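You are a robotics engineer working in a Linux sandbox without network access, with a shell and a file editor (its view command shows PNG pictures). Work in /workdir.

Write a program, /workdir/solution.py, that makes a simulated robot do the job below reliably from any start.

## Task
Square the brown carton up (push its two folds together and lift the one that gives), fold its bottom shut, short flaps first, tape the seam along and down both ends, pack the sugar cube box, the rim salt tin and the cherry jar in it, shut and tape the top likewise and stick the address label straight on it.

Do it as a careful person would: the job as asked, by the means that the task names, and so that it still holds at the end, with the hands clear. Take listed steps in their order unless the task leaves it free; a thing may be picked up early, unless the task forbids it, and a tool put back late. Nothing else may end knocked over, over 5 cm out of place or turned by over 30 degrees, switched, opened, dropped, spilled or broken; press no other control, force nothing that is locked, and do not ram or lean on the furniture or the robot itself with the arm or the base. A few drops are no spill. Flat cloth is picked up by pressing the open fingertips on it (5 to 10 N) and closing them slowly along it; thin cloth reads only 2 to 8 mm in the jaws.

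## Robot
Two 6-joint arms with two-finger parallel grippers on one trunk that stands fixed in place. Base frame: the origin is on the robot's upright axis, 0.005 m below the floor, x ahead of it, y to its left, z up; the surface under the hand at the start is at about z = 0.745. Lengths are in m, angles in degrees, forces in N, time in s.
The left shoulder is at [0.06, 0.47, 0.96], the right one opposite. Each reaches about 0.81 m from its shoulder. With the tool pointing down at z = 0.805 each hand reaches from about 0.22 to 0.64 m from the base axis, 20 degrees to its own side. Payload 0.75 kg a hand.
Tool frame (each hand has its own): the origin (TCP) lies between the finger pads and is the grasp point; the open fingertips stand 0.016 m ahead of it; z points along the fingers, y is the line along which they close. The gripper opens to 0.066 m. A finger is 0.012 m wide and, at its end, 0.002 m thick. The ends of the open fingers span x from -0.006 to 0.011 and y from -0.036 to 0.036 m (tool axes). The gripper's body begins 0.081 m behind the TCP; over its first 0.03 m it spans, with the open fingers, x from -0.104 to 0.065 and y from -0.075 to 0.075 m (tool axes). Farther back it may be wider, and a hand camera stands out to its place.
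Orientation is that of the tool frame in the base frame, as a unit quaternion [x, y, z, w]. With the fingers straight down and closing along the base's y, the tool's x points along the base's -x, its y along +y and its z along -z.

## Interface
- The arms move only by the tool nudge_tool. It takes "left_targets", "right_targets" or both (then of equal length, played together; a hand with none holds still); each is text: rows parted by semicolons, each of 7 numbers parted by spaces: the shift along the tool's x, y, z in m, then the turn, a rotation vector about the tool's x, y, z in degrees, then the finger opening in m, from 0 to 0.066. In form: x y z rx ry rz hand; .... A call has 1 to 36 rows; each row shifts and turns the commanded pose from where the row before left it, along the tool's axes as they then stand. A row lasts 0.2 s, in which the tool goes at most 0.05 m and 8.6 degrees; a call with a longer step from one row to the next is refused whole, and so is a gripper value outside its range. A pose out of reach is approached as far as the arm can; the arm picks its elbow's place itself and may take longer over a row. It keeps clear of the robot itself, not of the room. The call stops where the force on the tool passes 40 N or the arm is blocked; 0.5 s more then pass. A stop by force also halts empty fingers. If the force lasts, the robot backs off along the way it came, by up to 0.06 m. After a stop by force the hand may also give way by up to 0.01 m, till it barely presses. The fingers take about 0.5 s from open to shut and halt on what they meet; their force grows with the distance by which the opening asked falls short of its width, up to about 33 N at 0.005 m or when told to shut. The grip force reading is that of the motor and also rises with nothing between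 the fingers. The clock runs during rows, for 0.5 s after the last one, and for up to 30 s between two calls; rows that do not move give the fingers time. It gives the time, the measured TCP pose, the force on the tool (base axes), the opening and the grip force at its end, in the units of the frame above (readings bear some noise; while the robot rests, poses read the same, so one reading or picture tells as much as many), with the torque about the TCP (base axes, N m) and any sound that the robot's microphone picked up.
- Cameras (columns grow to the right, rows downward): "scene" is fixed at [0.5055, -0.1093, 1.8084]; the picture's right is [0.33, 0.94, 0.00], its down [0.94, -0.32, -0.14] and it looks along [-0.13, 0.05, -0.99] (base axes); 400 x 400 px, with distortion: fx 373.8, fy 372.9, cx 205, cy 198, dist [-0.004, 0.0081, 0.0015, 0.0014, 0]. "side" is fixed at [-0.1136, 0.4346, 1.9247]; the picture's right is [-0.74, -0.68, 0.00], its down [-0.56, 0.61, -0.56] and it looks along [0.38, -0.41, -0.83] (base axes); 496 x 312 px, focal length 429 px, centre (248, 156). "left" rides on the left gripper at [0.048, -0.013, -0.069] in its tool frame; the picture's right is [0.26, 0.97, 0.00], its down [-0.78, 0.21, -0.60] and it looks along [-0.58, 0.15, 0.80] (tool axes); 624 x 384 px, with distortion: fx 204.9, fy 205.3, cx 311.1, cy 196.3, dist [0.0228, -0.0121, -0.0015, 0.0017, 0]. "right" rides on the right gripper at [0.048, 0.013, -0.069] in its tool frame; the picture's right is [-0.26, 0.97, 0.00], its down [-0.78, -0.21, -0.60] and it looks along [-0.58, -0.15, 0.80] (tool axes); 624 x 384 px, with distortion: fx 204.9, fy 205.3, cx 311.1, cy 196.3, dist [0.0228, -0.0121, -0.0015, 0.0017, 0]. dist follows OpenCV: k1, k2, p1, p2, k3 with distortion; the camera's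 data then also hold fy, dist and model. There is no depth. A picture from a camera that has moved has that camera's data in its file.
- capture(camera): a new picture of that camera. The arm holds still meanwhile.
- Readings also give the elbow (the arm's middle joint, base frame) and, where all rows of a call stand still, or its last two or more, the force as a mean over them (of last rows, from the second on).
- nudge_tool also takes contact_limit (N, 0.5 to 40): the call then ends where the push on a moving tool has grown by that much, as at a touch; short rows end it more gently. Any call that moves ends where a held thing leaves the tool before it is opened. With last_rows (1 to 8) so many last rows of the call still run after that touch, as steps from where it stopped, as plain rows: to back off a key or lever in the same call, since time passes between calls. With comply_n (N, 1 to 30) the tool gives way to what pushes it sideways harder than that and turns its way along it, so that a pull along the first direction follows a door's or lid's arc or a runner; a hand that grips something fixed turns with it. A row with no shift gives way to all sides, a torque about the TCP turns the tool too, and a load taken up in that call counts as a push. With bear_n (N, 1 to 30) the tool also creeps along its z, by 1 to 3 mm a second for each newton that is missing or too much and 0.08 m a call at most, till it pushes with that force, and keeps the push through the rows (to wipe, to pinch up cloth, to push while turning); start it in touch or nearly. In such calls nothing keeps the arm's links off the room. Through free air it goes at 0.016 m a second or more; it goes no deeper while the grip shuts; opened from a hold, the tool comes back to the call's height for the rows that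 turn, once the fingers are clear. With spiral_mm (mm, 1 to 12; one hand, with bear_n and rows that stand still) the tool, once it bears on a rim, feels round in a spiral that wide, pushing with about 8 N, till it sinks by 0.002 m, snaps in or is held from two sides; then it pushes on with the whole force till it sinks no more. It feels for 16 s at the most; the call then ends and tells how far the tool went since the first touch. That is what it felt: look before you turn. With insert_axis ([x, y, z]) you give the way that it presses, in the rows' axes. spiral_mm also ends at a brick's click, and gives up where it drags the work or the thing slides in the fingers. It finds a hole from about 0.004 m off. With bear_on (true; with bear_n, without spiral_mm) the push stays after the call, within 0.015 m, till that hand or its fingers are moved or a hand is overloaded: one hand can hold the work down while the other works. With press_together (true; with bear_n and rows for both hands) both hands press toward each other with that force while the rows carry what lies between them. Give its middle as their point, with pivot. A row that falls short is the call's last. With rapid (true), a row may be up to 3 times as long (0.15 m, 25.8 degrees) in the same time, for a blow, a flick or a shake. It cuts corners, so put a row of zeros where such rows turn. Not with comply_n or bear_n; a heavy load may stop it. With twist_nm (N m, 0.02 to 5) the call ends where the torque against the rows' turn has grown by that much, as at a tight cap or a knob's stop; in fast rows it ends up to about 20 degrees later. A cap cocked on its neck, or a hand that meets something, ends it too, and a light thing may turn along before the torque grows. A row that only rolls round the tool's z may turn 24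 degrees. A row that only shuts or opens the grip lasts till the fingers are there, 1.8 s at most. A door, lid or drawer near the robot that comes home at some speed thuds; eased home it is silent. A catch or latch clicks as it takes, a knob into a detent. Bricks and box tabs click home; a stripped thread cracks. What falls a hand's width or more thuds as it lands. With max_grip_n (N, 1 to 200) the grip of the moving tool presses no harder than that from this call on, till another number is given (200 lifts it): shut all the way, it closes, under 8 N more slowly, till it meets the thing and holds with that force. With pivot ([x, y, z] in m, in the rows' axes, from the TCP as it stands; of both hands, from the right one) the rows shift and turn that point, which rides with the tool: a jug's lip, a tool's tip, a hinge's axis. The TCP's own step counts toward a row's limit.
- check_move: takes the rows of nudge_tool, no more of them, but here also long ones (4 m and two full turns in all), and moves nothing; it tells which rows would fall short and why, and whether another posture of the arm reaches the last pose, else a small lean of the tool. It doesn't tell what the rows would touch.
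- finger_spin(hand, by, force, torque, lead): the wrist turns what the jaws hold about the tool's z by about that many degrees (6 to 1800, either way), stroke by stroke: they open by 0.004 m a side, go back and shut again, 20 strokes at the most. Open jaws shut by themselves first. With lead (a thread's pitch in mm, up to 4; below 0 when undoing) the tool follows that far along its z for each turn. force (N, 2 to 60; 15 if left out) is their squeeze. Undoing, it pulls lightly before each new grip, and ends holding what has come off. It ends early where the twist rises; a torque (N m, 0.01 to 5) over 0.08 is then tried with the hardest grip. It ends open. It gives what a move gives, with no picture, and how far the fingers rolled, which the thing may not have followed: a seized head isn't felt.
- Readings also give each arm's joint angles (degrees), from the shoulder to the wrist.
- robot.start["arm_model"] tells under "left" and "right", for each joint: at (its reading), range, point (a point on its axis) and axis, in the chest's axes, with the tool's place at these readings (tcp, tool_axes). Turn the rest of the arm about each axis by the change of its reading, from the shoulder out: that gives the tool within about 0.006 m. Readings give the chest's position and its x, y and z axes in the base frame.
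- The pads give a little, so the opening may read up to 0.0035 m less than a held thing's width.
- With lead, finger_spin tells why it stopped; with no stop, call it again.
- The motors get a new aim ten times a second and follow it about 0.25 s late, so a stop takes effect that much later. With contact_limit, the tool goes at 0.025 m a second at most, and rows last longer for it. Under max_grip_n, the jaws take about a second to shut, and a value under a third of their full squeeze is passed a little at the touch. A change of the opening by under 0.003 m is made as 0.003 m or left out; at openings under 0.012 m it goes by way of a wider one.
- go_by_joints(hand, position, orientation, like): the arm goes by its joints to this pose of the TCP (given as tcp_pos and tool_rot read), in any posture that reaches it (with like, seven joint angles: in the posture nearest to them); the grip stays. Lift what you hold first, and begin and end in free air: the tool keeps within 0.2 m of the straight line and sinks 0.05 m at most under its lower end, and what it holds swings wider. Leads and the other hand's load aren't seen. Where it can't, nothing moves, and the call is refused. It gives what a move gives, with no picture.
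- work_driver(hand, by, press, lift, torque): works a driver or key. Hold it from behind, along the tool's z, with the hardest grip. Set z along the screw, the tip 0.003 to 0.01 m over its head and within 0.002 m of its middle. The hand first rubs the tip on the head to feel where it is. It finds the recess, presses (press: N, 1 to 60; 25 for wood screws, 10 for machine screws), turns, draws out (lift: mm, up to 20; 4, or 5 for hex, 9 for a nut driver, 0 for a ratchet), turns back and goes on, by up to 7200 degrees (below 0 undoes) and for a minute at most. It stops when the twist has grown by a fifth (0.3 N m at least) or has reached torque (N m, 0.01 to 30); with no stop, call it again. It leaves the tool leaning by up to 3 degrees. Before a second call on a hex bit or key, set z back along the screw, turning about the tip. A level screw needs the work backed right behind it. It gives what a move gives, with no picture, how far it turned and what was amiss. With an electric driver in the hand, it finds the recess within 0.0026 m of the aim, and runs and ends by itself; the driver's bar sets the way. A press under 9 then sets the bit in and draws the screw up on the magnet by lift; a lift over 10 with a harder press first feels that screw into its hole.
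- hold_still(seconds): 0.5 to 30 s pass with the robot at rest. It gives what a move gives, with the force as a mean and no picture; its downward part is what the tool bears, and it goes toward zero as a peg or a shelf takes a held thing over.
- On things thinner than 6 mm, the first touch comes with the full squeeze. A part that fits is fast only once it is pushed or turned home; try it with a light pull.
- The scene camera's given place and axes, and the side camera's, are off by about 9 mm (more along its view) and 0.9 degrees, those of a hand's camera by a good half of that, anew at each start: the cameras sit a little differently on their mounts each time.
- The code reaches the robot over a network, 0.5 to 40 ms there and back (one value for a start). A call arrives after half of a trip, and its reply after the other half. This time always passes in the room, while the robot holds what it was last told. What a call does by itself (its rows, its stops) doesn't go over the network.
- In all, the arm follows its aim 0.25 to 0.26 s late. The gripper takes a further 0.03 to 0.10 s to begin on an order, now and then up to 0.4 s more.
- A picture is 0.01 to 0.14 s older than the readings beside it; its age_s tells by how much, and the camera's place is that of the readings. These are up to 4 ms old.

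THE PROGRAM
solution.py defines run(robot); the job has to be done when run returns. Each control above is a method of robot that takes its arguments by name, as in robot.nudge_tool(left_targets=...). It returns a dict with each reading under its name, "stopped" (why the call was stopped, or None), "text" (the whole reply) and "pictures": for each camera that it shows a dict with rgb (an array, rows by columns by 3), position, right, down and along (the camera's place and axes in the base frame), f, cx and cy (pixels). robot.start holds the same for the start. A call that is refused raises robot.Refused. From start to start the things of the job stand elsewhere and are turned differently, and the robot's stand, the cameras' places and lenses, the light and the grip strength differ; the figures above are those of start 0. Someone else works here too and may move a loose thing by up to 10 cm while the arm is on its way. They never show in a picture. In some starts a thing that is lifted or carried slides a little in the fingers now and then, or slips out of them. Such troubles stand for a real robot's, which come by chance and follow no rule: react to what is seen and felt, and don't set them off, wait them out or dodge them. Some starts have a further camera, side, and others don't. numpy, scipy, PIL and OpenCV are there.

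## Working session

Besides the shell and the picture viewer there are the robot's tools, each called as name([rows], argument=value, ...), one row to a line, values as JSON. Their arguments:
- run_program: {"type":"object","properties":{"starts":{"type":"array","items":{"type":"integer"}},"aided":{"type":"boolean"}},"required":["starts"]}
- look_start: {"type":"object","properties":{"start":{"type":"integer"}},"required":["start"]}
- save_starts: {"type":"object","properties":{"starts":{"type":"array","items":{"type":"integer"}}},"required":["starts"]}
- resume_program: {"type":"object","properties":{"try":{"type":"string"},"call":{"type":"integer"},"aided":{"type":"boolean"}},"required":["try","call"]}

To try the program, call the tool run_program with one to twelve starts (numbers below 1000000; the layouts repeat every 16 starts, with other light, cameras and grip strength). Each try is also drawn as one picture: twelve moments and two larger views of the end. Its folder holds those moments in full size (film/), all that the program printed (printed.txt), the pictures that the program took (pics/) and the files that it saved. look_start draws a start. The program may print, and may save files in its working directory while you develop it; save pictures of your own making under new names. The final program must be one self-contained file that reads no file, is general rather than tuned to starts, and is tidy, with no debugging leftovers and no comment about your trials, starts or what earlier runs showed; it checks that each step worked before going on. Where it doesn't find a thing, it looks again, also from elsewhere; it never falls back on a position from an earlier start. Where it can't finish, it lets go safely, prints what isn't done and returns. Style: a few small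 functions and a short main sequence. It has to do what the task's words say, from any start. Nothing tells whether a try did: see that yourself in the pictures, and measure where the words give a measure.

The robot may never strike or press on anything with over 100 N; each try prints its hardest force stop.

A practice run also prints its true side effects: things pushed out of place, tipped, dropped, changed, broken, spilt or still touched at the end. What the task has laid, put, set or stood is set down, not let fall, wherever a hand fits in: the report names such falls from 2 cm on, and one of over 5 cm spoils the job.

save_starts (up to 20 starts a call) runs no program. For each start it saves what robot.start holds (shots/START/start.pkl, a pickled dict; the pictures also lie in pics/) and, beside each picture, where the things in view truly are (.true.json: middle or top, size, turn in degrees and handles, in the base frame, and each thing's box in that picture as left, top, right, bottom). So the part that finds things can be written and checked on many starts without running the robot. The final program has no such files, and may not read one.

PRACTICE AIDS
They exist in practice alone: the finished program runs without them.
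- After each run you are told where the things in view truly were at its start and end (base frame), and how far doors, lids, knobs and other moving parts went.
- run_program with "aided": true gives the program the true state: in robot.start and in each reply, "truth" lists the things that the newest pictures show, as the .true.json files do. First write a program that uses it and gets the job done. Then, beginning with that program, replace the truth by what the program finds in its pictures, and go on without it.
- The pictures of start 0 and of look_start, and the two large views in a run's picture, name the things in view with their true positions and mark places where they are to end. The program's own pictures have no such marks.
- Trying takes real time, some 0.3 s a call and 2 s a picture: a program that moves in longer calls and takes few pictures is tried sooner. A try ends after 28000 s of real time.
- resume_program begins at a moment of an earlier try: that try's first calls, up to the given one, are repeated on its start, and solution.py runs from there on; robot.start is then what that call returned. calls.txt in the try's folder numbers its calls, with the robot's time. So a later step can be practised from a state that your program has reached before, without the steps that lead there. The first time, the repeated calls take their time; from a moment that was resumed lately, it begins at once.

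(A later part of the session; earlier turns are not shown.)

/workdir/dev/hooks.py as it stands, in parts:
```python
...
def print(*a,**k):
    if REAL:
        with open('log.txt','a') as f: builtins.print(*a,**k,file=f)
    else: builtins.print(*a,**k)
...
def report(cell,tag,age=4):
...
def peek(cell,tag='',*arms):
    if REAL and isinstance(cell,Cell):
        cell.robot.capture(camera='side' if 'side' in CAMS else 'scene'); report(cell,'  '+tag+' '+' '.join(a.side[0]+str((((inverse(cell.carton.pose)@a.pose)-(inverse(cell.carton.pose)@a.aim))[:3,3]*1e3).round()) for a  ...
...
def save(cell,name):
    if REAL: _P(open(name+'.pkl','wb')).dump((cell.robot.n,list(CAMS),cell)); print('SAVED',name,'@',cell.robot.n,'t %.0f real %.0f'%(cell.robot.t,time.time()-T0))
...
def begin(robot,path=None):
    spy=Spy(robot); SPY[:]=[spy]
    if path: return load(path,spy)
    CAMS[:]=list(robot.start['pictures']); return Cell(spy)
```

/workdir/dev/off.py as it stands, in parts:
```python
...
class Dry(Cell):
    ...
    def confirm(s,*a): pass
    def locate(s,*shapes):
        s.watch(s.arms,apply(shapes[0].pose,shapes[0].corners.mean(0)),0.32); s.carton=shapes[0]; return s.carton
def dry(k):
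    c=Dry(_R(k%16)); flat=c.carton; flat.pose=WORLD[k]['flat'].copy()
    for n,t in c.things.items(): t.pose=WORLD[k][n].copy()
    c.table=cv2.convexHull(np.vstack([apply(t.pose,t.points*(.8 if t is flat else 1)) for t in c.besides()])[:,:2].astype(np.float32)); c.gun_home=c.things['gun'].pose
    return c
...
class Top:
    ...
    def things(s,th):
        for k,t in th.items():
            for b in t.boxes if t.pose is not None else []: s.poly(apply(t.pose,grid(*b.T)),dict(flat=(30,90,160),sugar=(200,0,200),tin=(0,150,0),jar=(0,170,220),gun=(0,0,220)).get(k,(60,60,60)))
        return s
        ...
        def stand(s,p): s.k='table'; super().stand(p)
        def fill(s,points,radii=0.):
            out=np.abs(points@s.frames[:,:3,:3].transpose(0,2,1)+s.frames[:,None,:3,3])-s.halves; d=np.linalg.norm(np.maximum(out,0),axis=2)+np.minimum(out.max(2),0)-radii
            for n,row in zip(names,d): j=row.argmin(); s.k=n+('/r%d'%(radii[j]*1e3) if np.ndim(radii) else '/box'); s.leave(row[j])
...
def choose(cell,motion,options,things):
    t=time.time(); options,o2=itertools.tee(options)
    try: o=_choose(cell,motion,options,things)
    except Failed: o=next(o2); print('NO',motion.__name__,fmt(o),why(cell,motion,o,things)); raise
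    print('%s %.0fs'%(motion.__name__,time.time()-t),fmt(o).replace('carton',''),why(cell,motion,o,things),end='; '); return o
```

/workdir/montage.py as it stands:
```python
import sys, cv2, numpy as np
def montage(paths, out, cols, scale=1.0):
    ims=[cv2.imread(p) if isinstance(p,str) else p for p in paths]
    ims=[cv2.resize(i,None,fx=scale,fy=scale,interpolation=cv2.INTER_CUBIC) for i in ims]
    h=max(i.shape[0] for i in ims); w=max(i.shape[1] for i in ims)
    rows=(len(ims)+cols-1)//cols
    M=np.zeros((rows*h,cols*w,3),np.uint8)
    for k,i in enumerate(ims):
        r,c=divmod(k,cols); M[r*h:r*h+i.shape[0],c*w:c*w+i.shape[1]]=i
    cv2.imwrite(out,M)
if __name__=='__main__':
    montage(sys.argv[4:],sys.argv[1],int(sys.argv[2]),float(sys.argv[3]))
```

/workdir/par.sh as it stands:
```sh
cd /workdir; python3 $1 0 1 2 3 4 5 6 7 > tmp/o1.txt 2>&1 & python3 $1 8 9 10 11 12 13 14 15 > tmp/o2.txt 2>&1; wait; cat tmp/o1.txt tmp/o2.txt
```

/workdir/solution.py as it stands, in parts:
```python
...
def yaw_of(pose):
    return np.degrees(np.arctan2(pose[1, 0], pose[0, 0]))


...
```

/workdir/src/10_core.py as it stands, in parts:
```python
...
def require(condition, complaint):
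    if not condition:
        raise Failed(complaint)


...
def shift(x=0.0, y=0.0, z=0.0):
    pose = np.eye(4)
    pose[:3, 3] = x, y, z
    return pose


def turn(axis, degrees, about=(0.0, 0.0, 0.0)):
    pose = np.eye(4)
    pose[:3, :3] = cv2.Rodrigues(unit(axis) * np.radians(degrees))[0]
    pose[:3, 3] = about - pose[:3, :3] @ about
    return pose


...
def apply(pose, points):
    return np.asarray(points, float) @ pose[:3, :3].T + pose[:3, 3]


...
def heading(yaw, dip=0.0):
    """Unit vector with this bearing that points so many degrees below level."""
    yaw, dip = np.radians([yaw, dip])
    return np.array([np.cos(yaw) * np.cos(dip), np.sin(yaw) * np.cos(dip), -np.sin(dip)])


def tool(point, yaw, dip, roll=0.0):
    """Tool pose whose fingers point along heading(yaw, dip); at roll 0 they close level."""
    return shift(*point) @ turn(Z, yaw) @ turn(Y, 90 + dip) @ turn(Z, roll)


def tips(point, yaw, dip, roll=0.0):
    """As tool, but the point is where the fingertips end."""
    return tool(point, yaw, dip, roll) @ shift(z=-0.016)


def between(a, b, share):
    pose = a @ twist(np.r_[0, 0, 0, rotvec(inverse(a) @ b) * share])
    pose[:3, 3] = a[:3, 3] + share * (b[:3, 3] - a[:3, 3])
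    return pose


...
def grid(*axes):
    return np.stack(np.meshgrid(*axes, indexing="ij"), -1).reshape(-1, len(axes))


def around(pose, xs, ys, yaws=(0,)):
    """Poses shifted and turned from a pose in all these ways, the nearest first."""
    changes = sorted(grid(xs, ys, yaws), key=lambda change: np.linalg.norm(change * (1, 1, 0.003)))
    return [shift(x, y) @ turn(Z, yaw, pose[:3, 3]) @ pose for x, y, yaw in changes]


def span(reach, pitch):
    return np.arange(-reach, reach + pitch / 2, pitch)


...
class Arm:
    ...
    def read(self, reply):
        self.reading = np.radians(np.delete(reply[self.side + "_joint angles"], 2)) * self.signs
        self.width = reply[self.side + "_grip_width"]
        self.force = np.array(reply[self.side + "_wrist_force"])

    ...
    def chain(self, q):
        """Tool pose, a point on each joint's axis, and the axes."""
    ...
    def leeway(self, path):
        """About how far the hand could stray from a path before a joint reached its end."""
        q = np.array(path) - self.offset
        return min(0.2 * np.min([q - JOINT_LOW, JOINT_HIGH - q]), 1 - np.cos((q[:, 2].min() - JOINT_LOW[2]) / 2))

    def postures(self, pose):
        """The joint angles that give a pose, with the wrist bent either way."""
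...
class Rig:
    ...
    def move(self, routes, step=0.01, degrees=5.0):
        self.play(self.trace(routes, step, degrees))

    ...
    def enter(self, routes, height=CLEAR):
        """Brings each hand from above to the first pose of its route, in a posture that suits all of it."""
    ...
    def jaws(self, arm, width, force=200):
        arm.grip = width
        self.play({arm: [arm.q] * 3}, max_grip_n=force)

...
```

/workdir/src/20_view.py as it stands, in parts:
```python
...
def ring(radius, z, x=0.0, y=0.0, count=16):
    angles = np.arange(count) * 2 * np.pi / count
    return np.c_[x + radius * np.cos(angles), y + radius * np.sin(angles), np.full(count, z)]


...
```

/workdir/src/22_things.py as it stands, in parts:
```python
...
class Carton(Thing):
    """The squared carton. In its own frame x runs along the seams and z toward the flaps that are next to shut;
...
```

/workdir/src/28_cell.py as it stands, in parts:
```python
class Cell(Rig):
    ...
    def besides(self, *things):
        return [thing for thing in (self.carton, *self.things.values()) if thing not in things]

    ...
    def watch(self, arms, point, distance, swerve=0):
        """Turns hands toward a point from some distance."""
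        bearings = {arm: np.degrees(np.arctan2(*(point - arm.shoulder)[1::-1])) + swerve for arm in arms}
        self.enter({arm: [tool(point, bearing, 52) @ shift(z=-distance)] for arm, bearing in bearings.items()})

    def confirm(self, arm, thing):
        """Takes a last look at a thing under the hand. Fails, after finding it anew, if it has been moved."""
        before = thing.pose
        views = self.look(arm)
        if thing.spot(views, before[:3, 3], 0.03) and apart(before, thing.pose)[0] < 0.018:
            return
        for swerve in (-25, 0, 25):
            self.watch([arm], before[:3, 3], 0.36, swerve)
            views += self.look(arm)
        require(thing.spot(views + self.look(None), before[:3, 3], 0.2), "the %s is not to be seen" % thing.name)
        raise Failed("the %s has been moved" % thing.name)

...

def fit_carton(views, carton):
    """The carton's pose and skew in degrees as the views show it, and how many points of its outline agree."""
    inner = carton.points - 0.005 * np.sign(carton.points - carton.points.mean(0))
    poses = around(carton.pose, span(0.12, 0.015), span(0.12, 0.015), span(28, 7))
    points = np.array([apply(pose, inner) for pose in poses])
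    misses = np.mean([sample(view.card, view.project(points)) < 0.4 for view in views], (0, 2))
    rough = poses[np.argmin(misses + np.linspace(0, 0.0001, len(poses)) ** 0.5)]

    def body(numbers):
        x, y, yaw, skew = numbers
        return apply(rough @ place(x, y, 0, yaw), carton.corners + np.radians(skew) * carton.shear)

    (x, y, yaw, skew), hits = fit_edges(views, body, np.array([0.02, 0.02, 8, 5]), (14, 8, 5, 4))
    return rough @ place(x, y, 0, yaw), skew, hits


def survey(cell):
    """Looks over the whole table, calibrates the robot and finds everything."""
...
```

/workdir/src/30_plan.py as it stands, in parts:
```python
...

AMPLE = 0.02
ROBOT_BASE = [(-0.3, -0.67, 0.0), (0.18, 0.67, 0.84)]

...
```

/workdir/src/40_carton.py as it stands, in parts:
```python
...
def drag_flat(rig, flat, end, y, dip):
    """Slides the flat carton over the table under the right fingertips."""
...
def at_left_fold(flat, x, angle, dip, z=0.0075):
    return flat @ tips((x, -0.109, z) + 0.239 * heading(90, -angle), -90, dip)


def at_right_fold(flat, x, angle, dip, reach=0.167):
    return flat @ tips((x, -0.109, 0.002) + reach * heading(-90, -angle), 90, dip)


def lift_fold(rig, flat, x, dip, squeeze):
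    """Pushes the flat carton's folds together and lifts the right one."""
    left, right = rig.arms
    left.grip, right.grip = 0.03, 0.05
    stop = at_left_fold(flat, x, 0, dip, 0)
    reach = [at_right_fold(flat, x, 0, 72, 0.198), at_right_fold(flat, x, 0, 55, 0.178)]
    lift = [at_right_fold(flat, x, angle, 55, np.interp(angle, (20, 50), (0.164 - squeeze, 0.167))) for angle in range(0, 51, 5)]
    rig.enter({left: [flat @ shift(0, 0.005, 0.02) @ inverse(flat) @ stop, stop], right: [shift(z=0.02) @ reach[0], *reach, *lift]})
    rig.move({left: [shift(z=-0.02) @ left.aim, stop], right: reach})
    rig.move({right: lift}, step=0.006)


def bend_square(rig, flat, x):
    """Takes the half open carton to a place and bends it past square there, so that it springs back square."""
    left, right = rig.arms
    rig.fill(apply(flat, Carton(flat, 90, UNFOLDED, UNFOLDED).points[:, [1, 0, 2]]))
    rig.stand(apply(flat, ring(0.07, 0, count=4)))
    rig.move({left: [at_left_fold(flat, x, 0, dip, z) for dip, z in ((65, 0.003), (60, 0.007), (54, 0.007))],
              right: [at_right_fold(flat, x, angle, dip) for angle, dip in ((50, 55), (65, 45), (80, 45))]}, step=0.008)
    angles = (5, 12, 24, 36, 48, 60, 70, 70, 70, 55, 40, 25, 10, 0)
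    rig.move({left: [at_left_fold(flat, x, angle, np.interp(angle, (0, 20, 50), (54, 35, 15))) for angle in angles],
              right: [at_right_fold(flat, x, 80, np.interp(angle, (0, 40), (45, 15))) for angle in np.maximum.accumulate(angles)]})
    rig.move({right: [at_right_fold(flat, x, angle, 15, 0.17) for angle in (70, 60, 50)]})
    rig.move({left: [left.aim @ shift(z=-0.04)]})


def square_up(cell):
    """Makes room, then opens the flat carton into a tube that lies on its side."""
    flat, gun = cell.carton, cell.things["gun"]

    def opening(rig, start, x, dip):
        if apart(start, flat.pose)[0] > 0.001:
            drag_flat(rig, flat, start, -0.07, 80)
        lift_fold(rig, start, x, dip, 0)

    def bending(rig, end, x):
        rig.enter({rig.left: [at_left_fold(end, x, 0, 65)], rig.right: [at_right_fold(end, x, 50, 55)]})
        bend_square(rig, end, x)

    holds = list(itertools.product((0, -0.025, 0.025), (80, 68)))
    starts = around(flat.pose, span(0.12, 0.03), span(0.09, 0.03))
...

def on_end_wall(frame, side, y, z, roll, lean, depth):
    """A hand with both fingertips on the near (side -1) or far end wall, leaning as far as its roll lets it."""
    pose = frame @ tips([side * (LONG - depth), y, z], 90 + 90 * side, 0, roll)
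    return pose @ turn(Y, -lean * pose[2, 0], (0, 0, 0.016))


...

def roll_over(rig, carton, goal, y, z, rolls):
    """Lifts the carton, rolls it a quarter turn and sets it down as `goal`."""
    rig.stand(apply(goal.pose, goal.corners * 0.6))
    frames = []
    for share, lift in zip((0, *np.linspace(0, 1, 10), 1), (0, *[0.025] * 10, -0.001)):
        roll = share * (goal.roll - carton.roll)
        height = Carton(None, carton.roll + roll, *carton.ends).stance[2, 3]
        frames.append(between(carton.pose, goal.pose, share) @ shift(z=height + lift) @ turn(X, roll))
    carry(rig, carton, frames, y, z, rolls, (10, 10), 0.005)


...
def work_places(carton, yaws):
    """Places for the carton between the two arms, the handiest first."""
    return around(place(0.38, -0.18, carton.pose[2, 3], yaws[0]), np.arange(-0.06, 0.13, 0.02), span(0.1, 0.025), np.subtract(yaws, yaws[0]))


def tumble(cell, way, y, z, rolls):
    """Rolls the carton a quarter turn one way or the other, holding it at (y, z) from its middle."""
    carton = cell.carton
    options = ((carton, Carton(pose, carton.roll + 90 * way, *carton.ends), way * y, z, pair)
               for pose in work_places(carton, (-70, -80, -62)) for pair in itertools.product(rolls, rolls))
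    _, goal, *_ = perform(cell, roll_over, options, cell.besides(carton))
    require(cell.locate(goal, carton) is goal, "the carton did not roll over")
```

View /workdir/tmp/m.png

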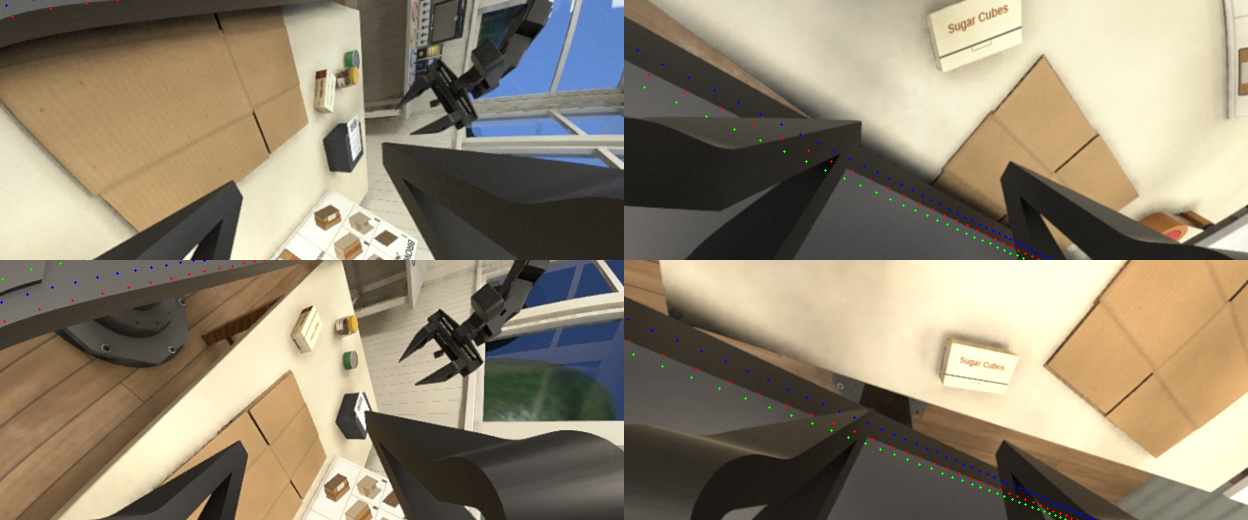

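```bash
cd /workdir && python3 - <<'E'
s=open('src/30_plan.py').read()
s=s.replace('(-0.3, -0.67, 0.0)','(-0.3, -0.67, 0.78)'); open('src/30_plan.py','w').write(s)
s=open('src/40_carton.py').read()
a=s.index('def lift_fold'); b=s.index('def on_end_wall')
s=s[:a]+'''def lift_fold(rig, flat, x, dip, squeeze):
    """Pushes the flat carton's folds together and lifts the right one."""
    left, right = rig.arms
    rig.fill(apply(flat, grid((-UNFOLDED, UNFOLDED), (-0.2, -0.1, 0, 0.07), (0.06, 0.1))))
    left.grip, right.grip = 0.03, 0.05
    stops = [at_left_fold(flat @ shift(y=gap), x, 0, dip, z) for gap, z in ((0.005, 0.02), (0.005, 0), (0, 0))]
    meets = [at_right_fold(flat @ shift(z=z), x, 0, slope, reach) for z, slope, reach in ((0.02, 80, 0.198), (0, 80, 0.198), (0, 66, 0.178))]
    lifts = [at_right_fold(flat, x, angle, max(55, 66 - 1.4 * angle), np.interp(angle, (20, 50), (0.164 - squeeze, 0.167)))
             for angle in range(0, 51, 5)]
    rig.enter({left: stops, right: meets + lifts})
    rig.move({left: stops[1:], right: meets[1:]})
    rig.move({right: lifts}, step=0.006)


def bend_square(rig, flat, x):
    """Takes the half open carton to a place and bends it past square there, so that it springs back square."""
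    left, right = rig.arms
    rig.fill(apply(flat, grid((-UNFOLDED, 0, UNFOLDED), (-LONG, 0, LONG), (0, 0.06, 0.17))))
    rig.stand(apply(flat, ring(0.07, 0, count=4)))
    rig.move({left: [at_left_fold(flat, x, 0, dip, z) for dip, z in ((65, 0.003), (60, 0.007), (54, 0.012))],
              right: [at_right_fold(flat, x, angle, dip) for angle, dip in ((50, 55), (65, 45), (80, 45))]}, step=0.008)
    angles = (6, 12, 24, 36, 48, 60, 70, 70, 70, 55, 40, 25, 10, 2)
    rig.move({left: [at_left_fold(flat, x, angle, np.interp(angle, (2, 20, 50), (54, 35, 15))) for angle in angles],
              right: [at_right_fold(flat, x, 80, np.interp(angle, (0, 40), (45, 15))) for angle in np.maximum.accumulate(angles)]})
    rig.move({right: [at_right_fold(flat, x, angle, 15, 0.17) for angle in (70, 60)]})
    rig.move({left: [left.aim @ shift(z=-0.04)]})


def square_up(cell):
    """Makes room, then opens the flat carton into a tube that lies on its side."""
    flat = cell.locate(cell.carton)

    def opening(rig, start, x, dip):
        if not np.allclose(start, flat.pose):
            drag_flat(rig, flat, start, -0.07, 80)
        lift_fold(rig, start, x, dip, 0)

    def bending(rig, end, x):
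        rig.enter({rig.left: [at_left_fold(end, x, 0, 65)], rig.right: [at_right_fold(end, x, 50, 55)]})
        bend_square(rig, end, x)

    holds = list(itertools.product((0, -0.025, 0.025), (80, 68)))
    starts = around(flat.pose, span(0.15, 0.025), span(0.1, 0.025))
    start, *_ = choose(cell, opening, [(start, *hold) for start in starts for hold in holds], cell.besides(flat))
    if not np.allclose(start, flat.pose):
        drag_flat(cell, flat, start, -0.07, 80)
        flat.pose = start
        cell.locate(flat)
    _, x, dip = choose(cell, opening, [(flat.pose, *hold) for hold in holds], cell.besides(flat))
    end, _ = choose(cell, bending, [(end, x) for end in work_places(flat, (5, 15, -5))], cell.besides(flat))
    lift_fold(cell, flat.pose, x, dip, 0)
    peek(cell, "lifted", *cell.arms)
    bend_square(cell, end, x)
    tube = cell.locate(Carton(end @ turn(Z, -90), 90, UNFOLDED, UNFOLDED), flat)
    require(tube is not flat and abs(tube.skew) < 15, "the carton did not open")


'''+s[b:]
s=s.replace('''    for share, lift in zip((0, *np.linspace(0, 1, 10), 1), (0, *[0.025] * 10, -0.001)):
        roll = share * (goal.roll - carton.roll)
        height = Carton(None, carton.roll + roll, *carton.ends).stance[2, 3]
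        frames.append(between(carton.pose, goal.pose, share) @ shift(z=height + lift) @ turn(X, roll))
''','''    rolling = [(goal.pose, roll, 0.02) for roll in np.linspace(0, goal.roll - carton.roll, 10)]
    for pose, roll, lift in [(carton.pose, 0, 0), (carton.pose, 0, 0.02), *rolling, (*rolling[-1][:2], -0.001)]:
        frames.append(pose @ shift(z=Carton(None, carton.roll + roll, *carton.ends).stance[2, 3] + lift) @ turn(X, roll))
''')
open('src/40_carton.py','w').write(s)
E
cat > src/50_tape.py <<'E'


# ---------------------------------------------------------------- the tape gun

GUN_GRASP = tips([-0.034, -0.019, 0.0186], 0, 56, 180)


def shove_gun(rig, gun, end, roll):
    """Slides the tape gun over the table by its handle."""
    right, grasp = rig.right, tips([-0.052, -0.019, 0.018], 0, 90, roll)
    rig.stand(apply(end, [(0.033, 0.008, 0), (-0.06, 0, 0)]))
    rig.fill(apply(end, gun.points))
    right.grip = 0.05
    rig.enter({right: [shift(z=0.15) @ gun.pose @ grasp, gun.pose @ grasp, end @ grasp]})
    rig.confirm(right, gun)
    rig.move({right: [gun.pose @ shift(z=0.05) @ grasp, gun.pose @ grasp]})
    rig.jaws(right, 0)
    rig.move({right: [between(gun.pose, end, share) @ grasp for share in (0.5, 1)]}, step=0.008, degrees=2)
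    rig.jaws(right, 0.05)
    rig.move({right: [shift(z=0.15) @ end @ grasp]}, step=0.02)


def reach_gun(rig, pose):
    rig.right.grip = 0.045
    rig.enter({rig.right: [pose @ shift(-0.03, 0, 0.15) @ GUN_GRASP, pose @ GUN_GRASP]})
    rig.move({rig.right: [pose @ shift(z=0.07) @ GUN_GRASP, pose @ GUN_GRASP]})


def free_gun(cell):
    """Slides the tape gun out to where the hand can take it, if it lies too near the robot."""
    gun = cell.things["gun"]

    def freeing(rig, end, roll):
        if not np.allclose(end, gun.pose):
            shove_gun(rig, gun, end, roll)
        reach_gun(rig, end)

    ends = around(gun.pose, span(0.2, 0.02), span(0.04, 0.02), (0, -20, 20, -40, 40))
    end, roll = choose(cell, freeing, [(end, roll) for end in ends for roll in (0,)], cell.besides(gun))
    if not np.allclose(end, gun.pose):
        shove_gun(cell, gun, end, roll)
        gun.pose = end
        cell.confirm(cell.right, gun)
E
cat > tmp/p.py <<'E'
exec(open('dev/off.py').read())
for k in map(int,sys.argv[1:]):
    print('\n==',k,end=' '); c=dry(k)
    try: free_gun(c); square_up(c); tumble(c,-1,.012,.05,(0,180))
    except Failed as e: print('FAILED',e)
E
sh par.sh tmp/p.py | sed 's/opening 0s[^;]*; bend/bend/; s/-0.012 0.05//; s/0\././g'
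```

```text
== 0 freeing 0s [(.416 -.594 6) 0] ; opening 3s [(.357 -.094 -2) -.025 80] jar/box=14 jar/r14=15; bending 2s [(.360 -.105 5) -.025] jar/r2=17 table=18; NO roll_over [carton(.360 -.105 -85) carton(.380 -.180 -70)  [0 0]] box/box=-9 jar/box=-1 base/box=11
FAILED there is no room to roll over

== 1 freeing 0s [(.402 -.641 13) 0] ; opening 0s [(.364 -.156 3) -.025 80] ; bending 0s [(.380 -.205 5) -.025] ; roll_over 0s [(.380 -.205 -85) (.400 -.180 -62)  [0 0]] ; 
== 2 freeing 0s [(.537 -.555 -7) 0] ; opening 0s [(.353 -.160 1) -.025 80] ; bending 0s [(.380 -.180 5) -.025] ; roll_over 0s [(.380 -.180 -85) (.400 -.180 -70)  [0 0]] ; 
== 3 freeing 0s [(.504 -.544 -16) 0] ; opening 3s [(.349 -.137 22) -.025 80] gun/r15=6 base/box=11 base/r15=15 box/r9=15; bending 1s [(.420 -.180 -5) -.025] ; roll_over 0s [(.420 -.180 -95) (.400 -.180 -70)  [0 0]] ; 
== 4 freeing 0s [(.472 -.561 12) 0] ; opening 1s [(.376 -.162 2) -.025 80] ; bending 0s [(.360 -.230 5) -.025] ; roll_over 0s [(.360 -.230 -85) (.400 -.180 -70)  [0 0]] ; 
== 5 freeing 0s [(.659 -.627 30) 0] ; opening 1s [(.410 -.197 1) 0 68] ; bending 1s [(.440 -.180 15) 0] ; roll_over 0s [(.440 -.180 -75) (.400 -.180 -70)  [0 0]] ; 
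== 6 freeing 1s [(.324 -.601 39) 0] base/r15=18; opening 3s [(.357 -.114 -9) -.025 80] jar/r14=4 base/box=5 jar/r9=11; bending 2s [(.360 -.230 -5) -.025] joint=11 leaflet/box=18; roll_over 2s [(.360 -.230 -95) (.360 -.080 -80)  [0 0]] leaflet/r30=-3 feeder/box=1 base/box=5 leaflet/box=7 jar/box=9; 
== 7 freeing 0s [(.488 -.603 -24) 0] ; opening 0s [(.382 -.128 -5) 0 80] ; bending 0s [(.380 -.180 5) 0] ; roll_over 0s [(.380 -.180 -85) (.400 -.180 -70)  [0 0]] ; 
== 8 freeing 0s [(.581 -.626 24) 0] ; opening 0s [(.419 -.218 14) -.025 68] ; bending 2s [(.380 -.230 15) -.025] table=16 box/r15=17; roll_over 0s [(.380 -.230 -75) (.400 -.180 -70)  [0 0]] ; 
== 9 freeing 2s [(.338 -.672 10) 0] table=17 base/r15=17; FAILED the right arm does not reach

== 10 freeing 0s [(.435 -.565 -1) 0] ; opening 6s [(.345 -.142 17) 0 80] gun/r15=-1 feeder/box=4 base/box=8; bending 2s [(.360 -.230 5) 0] joint=15; roll_over 3s [(.360 -.230 -85) (.400 -.255 -70)  [0 0]] ; 
== 11 freeing 0s [(.347 -.633 -74) 0] ; NO opening [(.422 -.202 -26) 0 80] the left arm does not reach=-1000
FAILED there is no room to opening

== 12 freeing 0s [(.332 -.702 4) 0] ; opening 5s [(.382 -.189 -12) -.025 80] joint=9 jar/r15=15; bending 0s [(.360 -.205 -5) -.025] ; roll_over 1s [(.360 -.205 -95) (.380 -.255 -80)  [0 0]] ; 
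== 13 freeing 0s [(.427 -.577 2) 0] ; opening 3s [(.368 -.180 -4) -.025 80] tin/r9=10; bending 0s [(.360 -.230 5) -.025] ; roll_over 0s [(.360 -.230 -85) (.400 -.180 -70)  [0 0]] ; 
== 14 freeing 0s [(.404 -.518 9) 0] ; opening 3s [(.339 -.118 -1) -.025 80] gun/r14=13 base/box=13 tin/r9=16; bending 0s [(.360 -.180 5) -.025] ; roll_over 0s [(.360 -.180 -85) (.380 -.180 -80)  [0 0]] ; 
== 15 freeing 1s [(.396 -.509 -31) 0] ; opening 5s [(.375 -.109 -7) 0 80] gun/r15=11 tin/r9=11 gun/r14=17; bending 0s [(.380 -.180 5) 0] ; roll_over 2s [(.380 -.180 -85) (.400 -.255 -80)  [0 0]] ; 
```

```bash
cd /workdir && python3 - <<'E'
s=open('src/30_plan.py').read()
s=s.replace('[(-0.3, -0.67, 0.78), (0.18, 0.67, 0.84)]','[(-0.3, -0.8, 0.78), (0.18, 0.8, 0.84)]').replace('AMPLE = 0.02','AMPLE = 0.015'); open('src/30_plan.py','w').write(s)
s=open('src/50_tape.py').read()
s=s.replace('span(0.2, 0.02), span(0.04, 0.02), (0, -20, 20, -40, 40))','span(0.2, 0.02), (0, 0.03), (0, -yaw_of(gun.pose)))'); open('src/50_tape.py','w').write(s)
s=open('src/40_carton.py').read()
s=s.replace('{rig.left: [at_left_fold(end, x, 0, 65)], rig.right: [at_right_fold(end, x, 50, 55)]}','{rig.left: [at_left_fold(flat.pose, x, 0, dip)], rig.right: [at_right_fold(flat.pose, x, 50, 55)]}')
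s=s.replace('(-70, -80, -62)','(-72, -82, -62, -92, -102)').replace('''[(carton.pose, 0, 0), (carton.pose, 0, 0.02), *rolling''','''[(carton.pose, 0, 0), (carton.pose, 0, high), (goal.pose, 0, high), *rolling''').replace('def roll_over(rig, carton, goal, y, z, rolls)','def roll_over(rig, carton, goal, y, z, rolls, high)').replace('''way * y, z, pair)
''','''way * y, z, pair, high)
''').replace('for pair in itertools.product(rolls, rolls))','for pair in itertools.product(rolls, rolls) for high in (0.02, 0.09))')
open('src/40_carton.py','w').write(s)
E
cat > b.sh <<'E'
cd /workdir; cat src/*.py dev/hooks.py dev/$1.py > solution.py; python3 -m py_compile solution.py && echo built
E
cat > dev/r1.py <<'E'
def run(robot):
    cell=begin(robot)
    try:
        survey(cell); print(); report(cell,'flat',99); save(cell,'surveyed')
        free_gun(cell); square_up(cell); save(cell,'lying')
        tumble(cell,-1,.012,.05,(0,180)); save(cell,'up')
    except Failed as e: print('FAILED',e,[f.name for f in traceback.extract_tb(e.__traceback__)])
E
python3 tmp/p.py 0 9 6 | sed 's/opening 0s[^;]*; bend/bend/; s/-0.012 0.05//; s/0\././g'; sh b.sh r1
```

```text
== 0 freeing 0s [(.416 -.594 6) 0] ; opening 3s [(.357 -.094 -2) -.025 80] ; bending 2s [(.360 -.130 15) -.025] base/box=10 jar/r9=11 jar/r14=11 jar/r2=13; roll_over 6s [(.360 -.130 -75) (.380 -.230 -72)  [0 0] .09] base/box=10 box/box=11; 
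== 9 freeing 1s [(.418 -.632 -10) 0] ; FAILED the right arm does not reach

== 6 freeing 0s [(.404 -.581 19) 0] ; opening 3s [(.357 -.114 -9) -.025 80] jar/r14=4 base/box=5 jar/r9=11; bending 2s [(.360 -.230 -5) -.025] joint=11 jar/r15=11; roll_over 2s [(.360 -.230 -95) (.360 -.205 -92)  [0 0] .02] ; built
```

```bash
cd /workdir && python3 - <<'E'
s=open('src/28_cell.py').read()
a=s.index('        bearings = '); b=s.index('    def confirm')
s=s[:a]+'''        self.enter({arm: [viewpoint(arm, point, distance, swerve)] for arm in arms})

'''+s[b:]
s=s.replace('def fit_carton','''def viewpoint(arm, point, distance, swerve):
    """A pose within easy reach in which the hand points at a point."""
    bearing = np.degrees(np.arctan2(*(point - arm.shoulder)[1::-1])) + swerve
    for dip in (52, 62, 44, 72, 82, 36, 92):
        pose = tool(point, bearing, dip) @ shift(z=-distance)
        if any(arm.leeway([q]) > 0.01 and (arm.chain(q)[1][3] - arm.shoulder) @ heading(bearing) > 0.1 for q in arm.postures(pose)):
            break
    return pose


def fit_carton''')
open('src/28_cell.py','w').write(s)
E
python3 tmp/p.py 9 | sed 's/opening 0s[^;]*; bend/bend/; s/-0.012 0.05//; s/0\././g'; sh b.sh r1
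```

```text
== 9 freeing 1s [(.418 -.632 -10) 0] ; opening 4s [(.325 -.170 -2) 0 80] base/box=-3 base/r15=-3 base/r14=5 box/r9=8; bending 2s [(.380 -.205 5) 0] box/r9=8 feeder/r15=11 box/r15=12; roll_over 0s [(.380 -.205 -85) (.380 -.180 -82)  [0 0] .02] ; built
```

run_program(starts=[11,9,0], aided=true)

```text
start 11: the program ran to its end; ended at 96 s after 57 calls; force stops 0; side effects: none; picture: runs/057_start11/film.png
truly, at the start (base frame, m): brown carton middle [0.422, -0.202, 0.742], turned -116.0 degrees; sugar cube box middle [0.411, 0.032, 0.757], turned 36.0 degrees; brown carton inside top [0.377, -0.18, 0.829], turned -116.0 degrees; rim salt tin middle [0.476, 0.147, 0.757], turned 161.0 degrees; cherry jar middle [0.373, 0.178, 0.77], turned -94.0 degrees; address label middle [0.576, 0.119, 0.815], turned -118.0 degrees; brown carton left bottom flap middle [0.352, -0.129, 0.749], turned to 0.0 degrees (shut 90.0, open 0.0); brown carton front bottom flap middle [0.333, -0.159, 0.742], turned to 0.0 degrees (shut 90.0, open 0.0); brown carton left wall middle [0.437, -0.17, 0.749], turned to 2.0 degrees (shut 90.0, open 0.0); brown carton back bottom flap middle [0.26, -0.313, 0.752], turned to 0.0 degrees (shut 90.0, open 0.0); brown carton right bottom flap middle [0.248, -0.346, 0.745], turned to -0.0 degrees (shut 90.0, open 0.0); brown carton back wall middle [0.349, -0.355, 0.752], turned to 178.0 degrees (shut 90.0, open 0.0); brown carton left top flap middle [0.523, -0.211, 0.749], turned to 0.0 degrees (shut 90.0, open 0.0); brown carton front top flap middle [0.511, -0.244, 0.742], turned to 0.0 degrees (shut 90.0, open 0.0); label feeder middle [0.599, 0.107, 0.778], turned -118.0 degrees
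truly, at the end (base frame, m): brown carton middle [0.422, -0.202, 0.742], turned -116.0 degrees; sugar cube box middle [0.411, 0.032, 0.757], turned 36.0 degrees; brown carton inside top [0.377, -0.18, 0.829], turned -116.0 degrees; rim salt tin middle [0.476, 0.147, 0.757], turned 161.0 degrees; cherry jar middle [0.373, 0.178, 0.77], turned -94.0 degrees; address label middle [0.576, 0.119, 0.815], turned -118.0 degrees; brown carton left bottom flap middle [0.352, -0.129, 0.749], turned to 0.0 degrees (shut 90.0, open 0.0); brown carton front bottom flap middle [0.333, -0.159, 0.742], turned to 0.0 degrees (shut 90.0, open 0.0); brown carton back bottom flap middle [0.26, -0.313, 0.752], turned to 0.0 degrees (shut 90.0, open 0.0); brown carton back wall middle [0.349, -0.355, 0.752], turned to 178.0 degrees (shut 90.0, open 0.0); brown carton left wall middle [0.437, -0.17, 0.749], turned to 2.0 degrees (shut 90.0, open 0.0); brown carton back top flap middle [0.438, -0.398, 0.752], turned to 0.0 degrees (shut 90.0, open 0.0); brown carton left top flap middle [0.523, -0.211, 0.749], turned to 0.0 degrees (shut 90.0, open 0.0); brown carton front top flap middle [0.511, -0.244, 0.742], turned to 0.0 degrees (shut 90.0, open 0.0); red tape gun middle [0.375, -0.632, 0.769], turned 2.0 degrees; label feeder middle [0.599, 0.107, 0.778], turned -118.0 degrees
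truly, parts that move: brown carton left bottom flap turns from 90 (shut) to 0 (open) degrees: 0 at the start, 0 to 0 on the way, 0 at the end; brown carton front bottom flap turns from 90 (shut) to 0 (open) degrees: 0 at the start, 0 to 0 on the way, 0 at the end; brown carton left wall turns from 90 (shut) to 0 (open) degrees: 2 at the start, 2 to 2 on the way, 2 at the end; brown carton back bottom flap turns from 90 (shut) to 0 (open) degrees: 0 at the start, 0 to 0 on the way, 0 at the end; brown carton right bottom flap turns from 90 (shut) to 0 (open) degrees: -0 at the start, -0 to -0 on the way, -0 at the end; brown carton back wall turns from 90 (shut) to 0 (open) degrees: 178 at the start, 178 to 178 on the way, 178 at the end; brown carton left top flap turns from 90 (shut) to 0 (open) degrees: 0 at the start, 0 to 0 on the way, 0 at the end; brown carton front top flap turns from 90 (shut) to 0 (open) degrees: 0 at the start, 0 to 0 on the way, 0 at the end

start 9: the program ran to its end; ended at 115 s after 62 calls; force stops 0; side effects: gift carton back is still touched; picture: runs/057_start9/film.png
truly, at the start (base frame, m): brown carton middle [0.25, -0.17, 0.741], turned -92.0 degrees; sugar cube box middle [0.351, 0.035, 0.756], turned -36.0 degrees; brown carton inside top [0.201, -0.169, 0.828], turned -92.0 degrees; rim salt tin middle [0.323, 0.247, 0.756], turned 69.0 degrees; cherry jar middle [0.349, 0.159, 0.769], turned 45.0 degrees; address label middle [0.489, 0.055, 0.814], turned -91.0 degrees; label feeder middle [0.515, 0.055, 0.777], turned -91.0 degrees; brown carton left top flap middle [0.346, -0.138, 0.748], turned to 0.0 degrees (shut 90.0, open 0.0); brown carton left wall middle [0.251, -0.135, 0.748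], turned to 2.0 degrees (shut 90.0, open 0.0); brown carton front top flap middle [0.349, -0.173, 0.741], turned to 0.0 degrees (shut 90.0, open 0.0); brown carton left bottom flap middle [0.156, -0.133, 0.748], turned to 0.0 degrees (shut 90.0, open 0.0); brown carton back top flap middle [0.344, -0.343, 0.751], turned to 0.0 degrees (shut 90.0, open 0.0); brown carton back wall middle [0.245, -0.34, 0.751], turned to 178.0 degrees (shut 90.0, open 0.0); brown carton front bottom flap middle [0.151, -0.168, 0.741], turned to 0.0 degrees (shut 90.0, open 0.0); brown carton back bottom flap middle [0.147, -0.337, 0.751], turned to 0.0 degrees (shut 90.0, open 0.0)
truly, at the end (base frame, m): brown carton middle [0.25, -0.17, 0.741], turned -92.0 degrees; sugar cube box middle [0.351, 0.035, 0.756], turned -36.0 degrees; brown carton inside top [0.201, -0.169, 0.828], turned -92.0 degrees; rim salt tin middle [0.323, 0.247, 0.756], turned 69.0 degrees; cherry jar middle [0.349, 0.159, 0.769], turned 45.0 degrees; address label middle [0.489, 0.055, 0.814], turned -91.0 degrees; brown carton back wall middle [0.246, -0.34, 0.751], turned to 178.0 degrees (shut 90.0, open 0.0); brown carton left wall middle [0.251, -0.135, 0.748], turned to 2.0 degrees (shut 90.0, open 0.0); brown carton front bottom flap middle [0.152, -0.167, 0.741], turned to 0.0 degrees (shut 90.0, open 0.0); brown carton front top flap middle [0.349, -0.173, 0.741], turned to 0.0 degrees (shut 90.0, open 0.0); brown carton back bottom flap middle [0.147, -0.337, 0.751], turned to 0.0 degrees (shut 90.0, open 0.0); brown carton back top flap middle [0.344, -0.343, 0.751], turned to 0.0 degrees (shut 90.0, open 0.0); brown carton left bottom flap middle [0.156, -0.132, 0.748], turned to 0.0 degrees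 (shut 90.0, open 0.0); brown carton left top flap middle [0.346, -0.138, 0.748], turned to 0.0 degrees (shut 90.0, open 0.0); label feeder middle [0.515, 0.055, 0.777], turned -91.0 degrees; red tape gun middle [0.397, -0.632, 0.768], turned -11.0 degrees
truly, parts that move: brown carton left top flap turns from 90 (shut) to 0 (open) degrees: 0 at the start, 0 to 0 on the way, 0 at the end; brown carton left wall turns from 90 (shut) to 0 (open) degrees: 2 at the start, 2 to 2 on the way, 2 at the end; brown carton front top flap turns from 90 (shut) to 0 (open) degrees: 0 at the start, 0 to 0 on the way, 0 at the end; brown carton left bottom flap turns from 90 (shut) to 0 (open) degrees: 0 at the start, 0 to 0 on the way, 0 at the end; brown carton back top flap turns from 90 (shut) to 0 (open) degrees: 0 at the start, 0 to 0 on the way, 0 at the end; brown carton back wall turns from 90 (shut) to 0 (open) degrees: 178 at the start, 178 to 178 on the way, 178 at the end; brown carton front bottom flap turns from 90 (shut) to 0 (open) degrees: 0 at the start, 0 to 0 on the way, 0 at the end; brown carton back bottom flap turns from 90 (shut) to 0 (open) degrees: 0 at the start, 0 to 0 on the way, 0 at the end

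start 0: the program ran to its end; ended at 112 s after 65 calls; force stops 1, the hardest at 49 N; side effects: gift carton back is still touched; picture: runs/057_start0/film.png
truly, at the start (base frame, m): brown carton middle [0.407, -0.194, 0.746], turned -92.0 degrees; sugar cube box middle [0.505, -0.037, 0.762], turned -11.0 degrees; brown carton inside top [0.357, -0.192, 0.833], turned -92.0 degrees; rim salt tin middle [0.382, 0.242, 0.762], turned -99.0 degrees; cherry jar middle [0.388, -0.016, 0.775], turned -57.0 degrees; address label middle [0.491, 0.12, 0.82], turned -92.0 degrees; label feeder middle [0.517, 0.12, 0.782], turned -92.0 degrees; brown carton left bottom flap middle [0.314, -0.155, 0.753], turned to 0.0 degrees (shut 90.0, open 0.0); brown carton left wall middle [0.408, -0.159, 0.753], turned to 2.0 degrees (shut 90.0, open 0.0); brown carton front bottom flap middle [0.308, -0.19, 0.746], turned to 0.0 degrees (shut 90.0, open 0.0); brown carton back bottom flap middle [0.301, -0.36, 0.756], turned to 0.0 degrees (shut 90.0, open 0.0); brown carton back wall middle [0.4, -0.364, 0.756], turned to 178.0 degrees (shut 90.0, open 0.0); brown carton left top flap middle [0.503, -0.163, 0.753], turned to 0.0 degrees (shut 90.0, open 0.0); brown carton front top flap middle [0.506, -0.199, 0.746], turned to 0.0 degrees (shut 90.0, open 0.0); brown carton back top flap middle [0.498, -0.368, 0.756], turned to 0.0 degrees (shut 90.0, open 0.0)
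truly, at the end (base frame, m): brown carton middle [0.408, -0.193, 0.746], turned -92.0 degrees; sugar cube box middle [0.505, -0.037, 0.762], turned -11.0 degrees; brown carton inside top [0.359, -0.191, 0.833], turned -92.0 degrees; rim salt tin middle [0.382, 0.242, 0.762], turned -99.0 degrees; cherry jar middle [0.388, -0.016, 0.775], turned -57.0 degrees; address label middle [0.491, 0.12, 0.82], turned -92.0 degrees; brown carton back wall middle [0.401, -0.362, 0.756], turned to 178.0 degrees (shut 90.0, open 0.0); brown carton left wall middle [0.41, -0.158, 0.753], turned to 2.0 degrees (shut 90.0, open 0.0); brown carton front top flap middle [0.507, -0.197, 0.746], turned to 0.0 degrees (shut 90.0, open 0.0); brown carton front bottom flap middle [0.31, -0.189, 0.746], turned to 0.0 degrees (shut 90.0, open 0.0); brown carton back top flap middle [0.5, -0.367, 0.756], turned to 0.0 degrees (shut 90.0, open 0.0); brown carton back bottom flap middle [0.302, -0.358, 0.756], turned to 0.0 degrees (shut 90.0, open 0.0); brown carton left top flap middle [0.505, -0.162, 0.753], turned to 0.0 degrees (shut 90.0, open 0.0); brown carton left bottom flap middle [0.315, -0.154, 0.753], turned to 0.0 degrees (shut 90.0, open 0.0); red tape gun middle [0.394, -0.589, 0.774], turned 7.0 degrees; leaflet middle [0.752, -0.249, 0.877], turned -92.0 degrees
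truly, parts that move: brown carton left bottom flap turns from 90 (shut) to 0 (open) degrees: 0 at the start, 0 to 0 on the way, 0 at the end; brown carton left wall turns from 90 (shut) to 0 (open) degrees: 2 at the start, 2 to 2 on the way, 2 at the end; brown carton front bottom flap turns from 90 (shut) to 0 (open) degrees: 0 at the start, 0 to 0 on the way, 0 at the end; brown carton back bottom flap turns from 90 (shut) to 0 (open) degrees: 0 at the start, 0 to 0 on the way, 0 at the end; brown carton back wall turns from 90 (shut) to 0 (open) degrees: 178 at the start, 178 to 178 on the way, 178 at the end; brown carton left top flap turns from 90 (shut) to 0 (open) degrees: 0 at the start, 0 to 0 on the way, 0 at the end; brown carton front top flap turns from 90 (shut) to 0 (open) degrees: 0 at the start, 0 to 0 on the way, 0 at the end; brown carton back top flap turns from 90 (shut) to 0 (open) degrees: 0 at the start, 0 to 0 on the way, 0 at the end
```

```bash
cd /workdir && cat > last.sh <<'E'
cd /workdir; N=${N:-$(ls runs | sort | tail -1 | cut -d_ -f1)}; for D in runs/${N}_*; do echo "== $D"; cat $D/log.txt 2>/dev/null | grep -v "${V:-^$}" | sed 's/  */ /g; s/\b0\././g; s/\[ /[/g; s/\. / /g; s/\.\]/]/g; s/carton(/(/g' | cut -c1-${W:-330}; done
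E
sh last.sh; ls runs/057_start0/pics | sed -n '9,14p'
```

```text
== runs/057_start0
 spot carton .85 (.371 -.197 -1) [-36 -3] 1; spot box .76 (.505 -.032 -11) [ 5] 0; spot tin .36 (.383 .244 0) [1 2] ; spot jar .81 (.385 -.011 0) [-3 5] ; spot feeder .72 (.491 .128 -1) [- 8] 1; spot gun .77 (.384 -.585 7) [3 2] -1; spot leaflet .81 (.764 -.252 -0) [12 -3] 2;
#37 flat err [1 -1 5] yaw .1 th 2 fl 0 0 0 0 | 0 ? 0 0
SAVED surveyed @ 37 t 44 real 80
 plan freeing 0s room 15 [(.404 -.585 7) 0]
 spot gun .82 (.389 -.583 9) [8 4] 1
 spot gun .83 (.402 -.588 7) [8 1] -0
#57 LOC (.407 -.193 -2) moved (.001 .000 -0) skew 0 hits [255] err [- -1 5] yaw .2 th 2 fl 0 0 0 0 | 0 ? 0 0
 plan opening 4s room 12 [(.357 -.093 -2) -.025 68]
 #64 nudge_tool stopped in row 3 (right hand): the force on the tool passed its limit at 49 N (the readings are from after the stop); the commanded pose is now the measured one 
FAILED a move was cut short ['run', 'square_up', 'drag_flat', 'move', 'play']
== runs/057_start11
 spot carton .80 (.416 -.184 -25) [-6 18] 1; spot box .85 (.414 .034 37) [3 2] 1; spot tin .51 (.480 .153 0) [4 6] ; spot jar .80 (.373 .182 0) [- 4] ; spot feeder .79 (.580 .124 -27) [4 5] 1; spot gun .77 (.332 -.628 2) [12 1] -1; spot leaflet .80 (.688 -.453 -9) [25 -1] 6;
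#37 flat err [-4 -5 ] yaw -1.1 th 2 fl 0 0 0 0 | 0 0 0 0
SAVED surveyed @ 37 t 44 real 81
 plan freeing 0s room 4 [(.392 -.628 2) 0]
 spot gun .77 (.336 -.625 4) [16 4] 1
 spot gun .76 (.390 -.630 2) [15 2] 0
#57 LOC (.429 -.199 -25) moved (.001 .001 0) skew 0 hits [230] err [-5 -6 ] yaw -1.5 th 2 fl 0 0 0 0 | 0 0 0 0
FAILED there is no room to opening ['run', 'square_up', 'choose', 'choose']
== runs/057_start9
 spot carton .74 (.266 -.161 -0) [16 9] 2; spot box .87 (.354 .038 -36) [3 3] 0; spot tin .45 (.332 .252 0) [9 5] ; spot jar .80 (.352 .163 0) [3 4] ; spot feeder .78 (.493 .058 -1) [4 3] 0; spot gun .70 (.323 -.633 -12) [5 -1] -2; spot leaflet .84 (.701 -.261 -5) [12 -8] 1;
#37 flat err [- 2 1] yaw -.6 th 2 fl 0 0 0 0 | 0 0 0 0
SAVED surveyed @ 37 t 46 real 80
 plan freeing 0s room 14 [(.403 -.633 -12) 0]
 spot gun .80 (.326 -.633 -12) [8 -1] -2
 spot gun .80 (.407 -.634 -11) [10 -2] 0
#57 LOC (.252 -.169 -1) moved (.001 .003 -0) skew 0 hits [148] err [-2 -1 1] yaw -.5 th 2 fl 0 ? 0 0 | 0 0 0 0
 plan opening 4s room -3 [(.327 -.169 -1) 0 80]
 #61 nudge_tool None right hand out of reach, approached as far as the arm can: row 4 (row 4: the arm would meet the robot's body; short by .008 m and .0 degrees)
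FAILED a move was cut short ['run', 'square_up', 'drag_flat', 'move', 'play']
007_left.json
007_left.png
008_right.json
008_right.png
011_left.json
011_left.png
```

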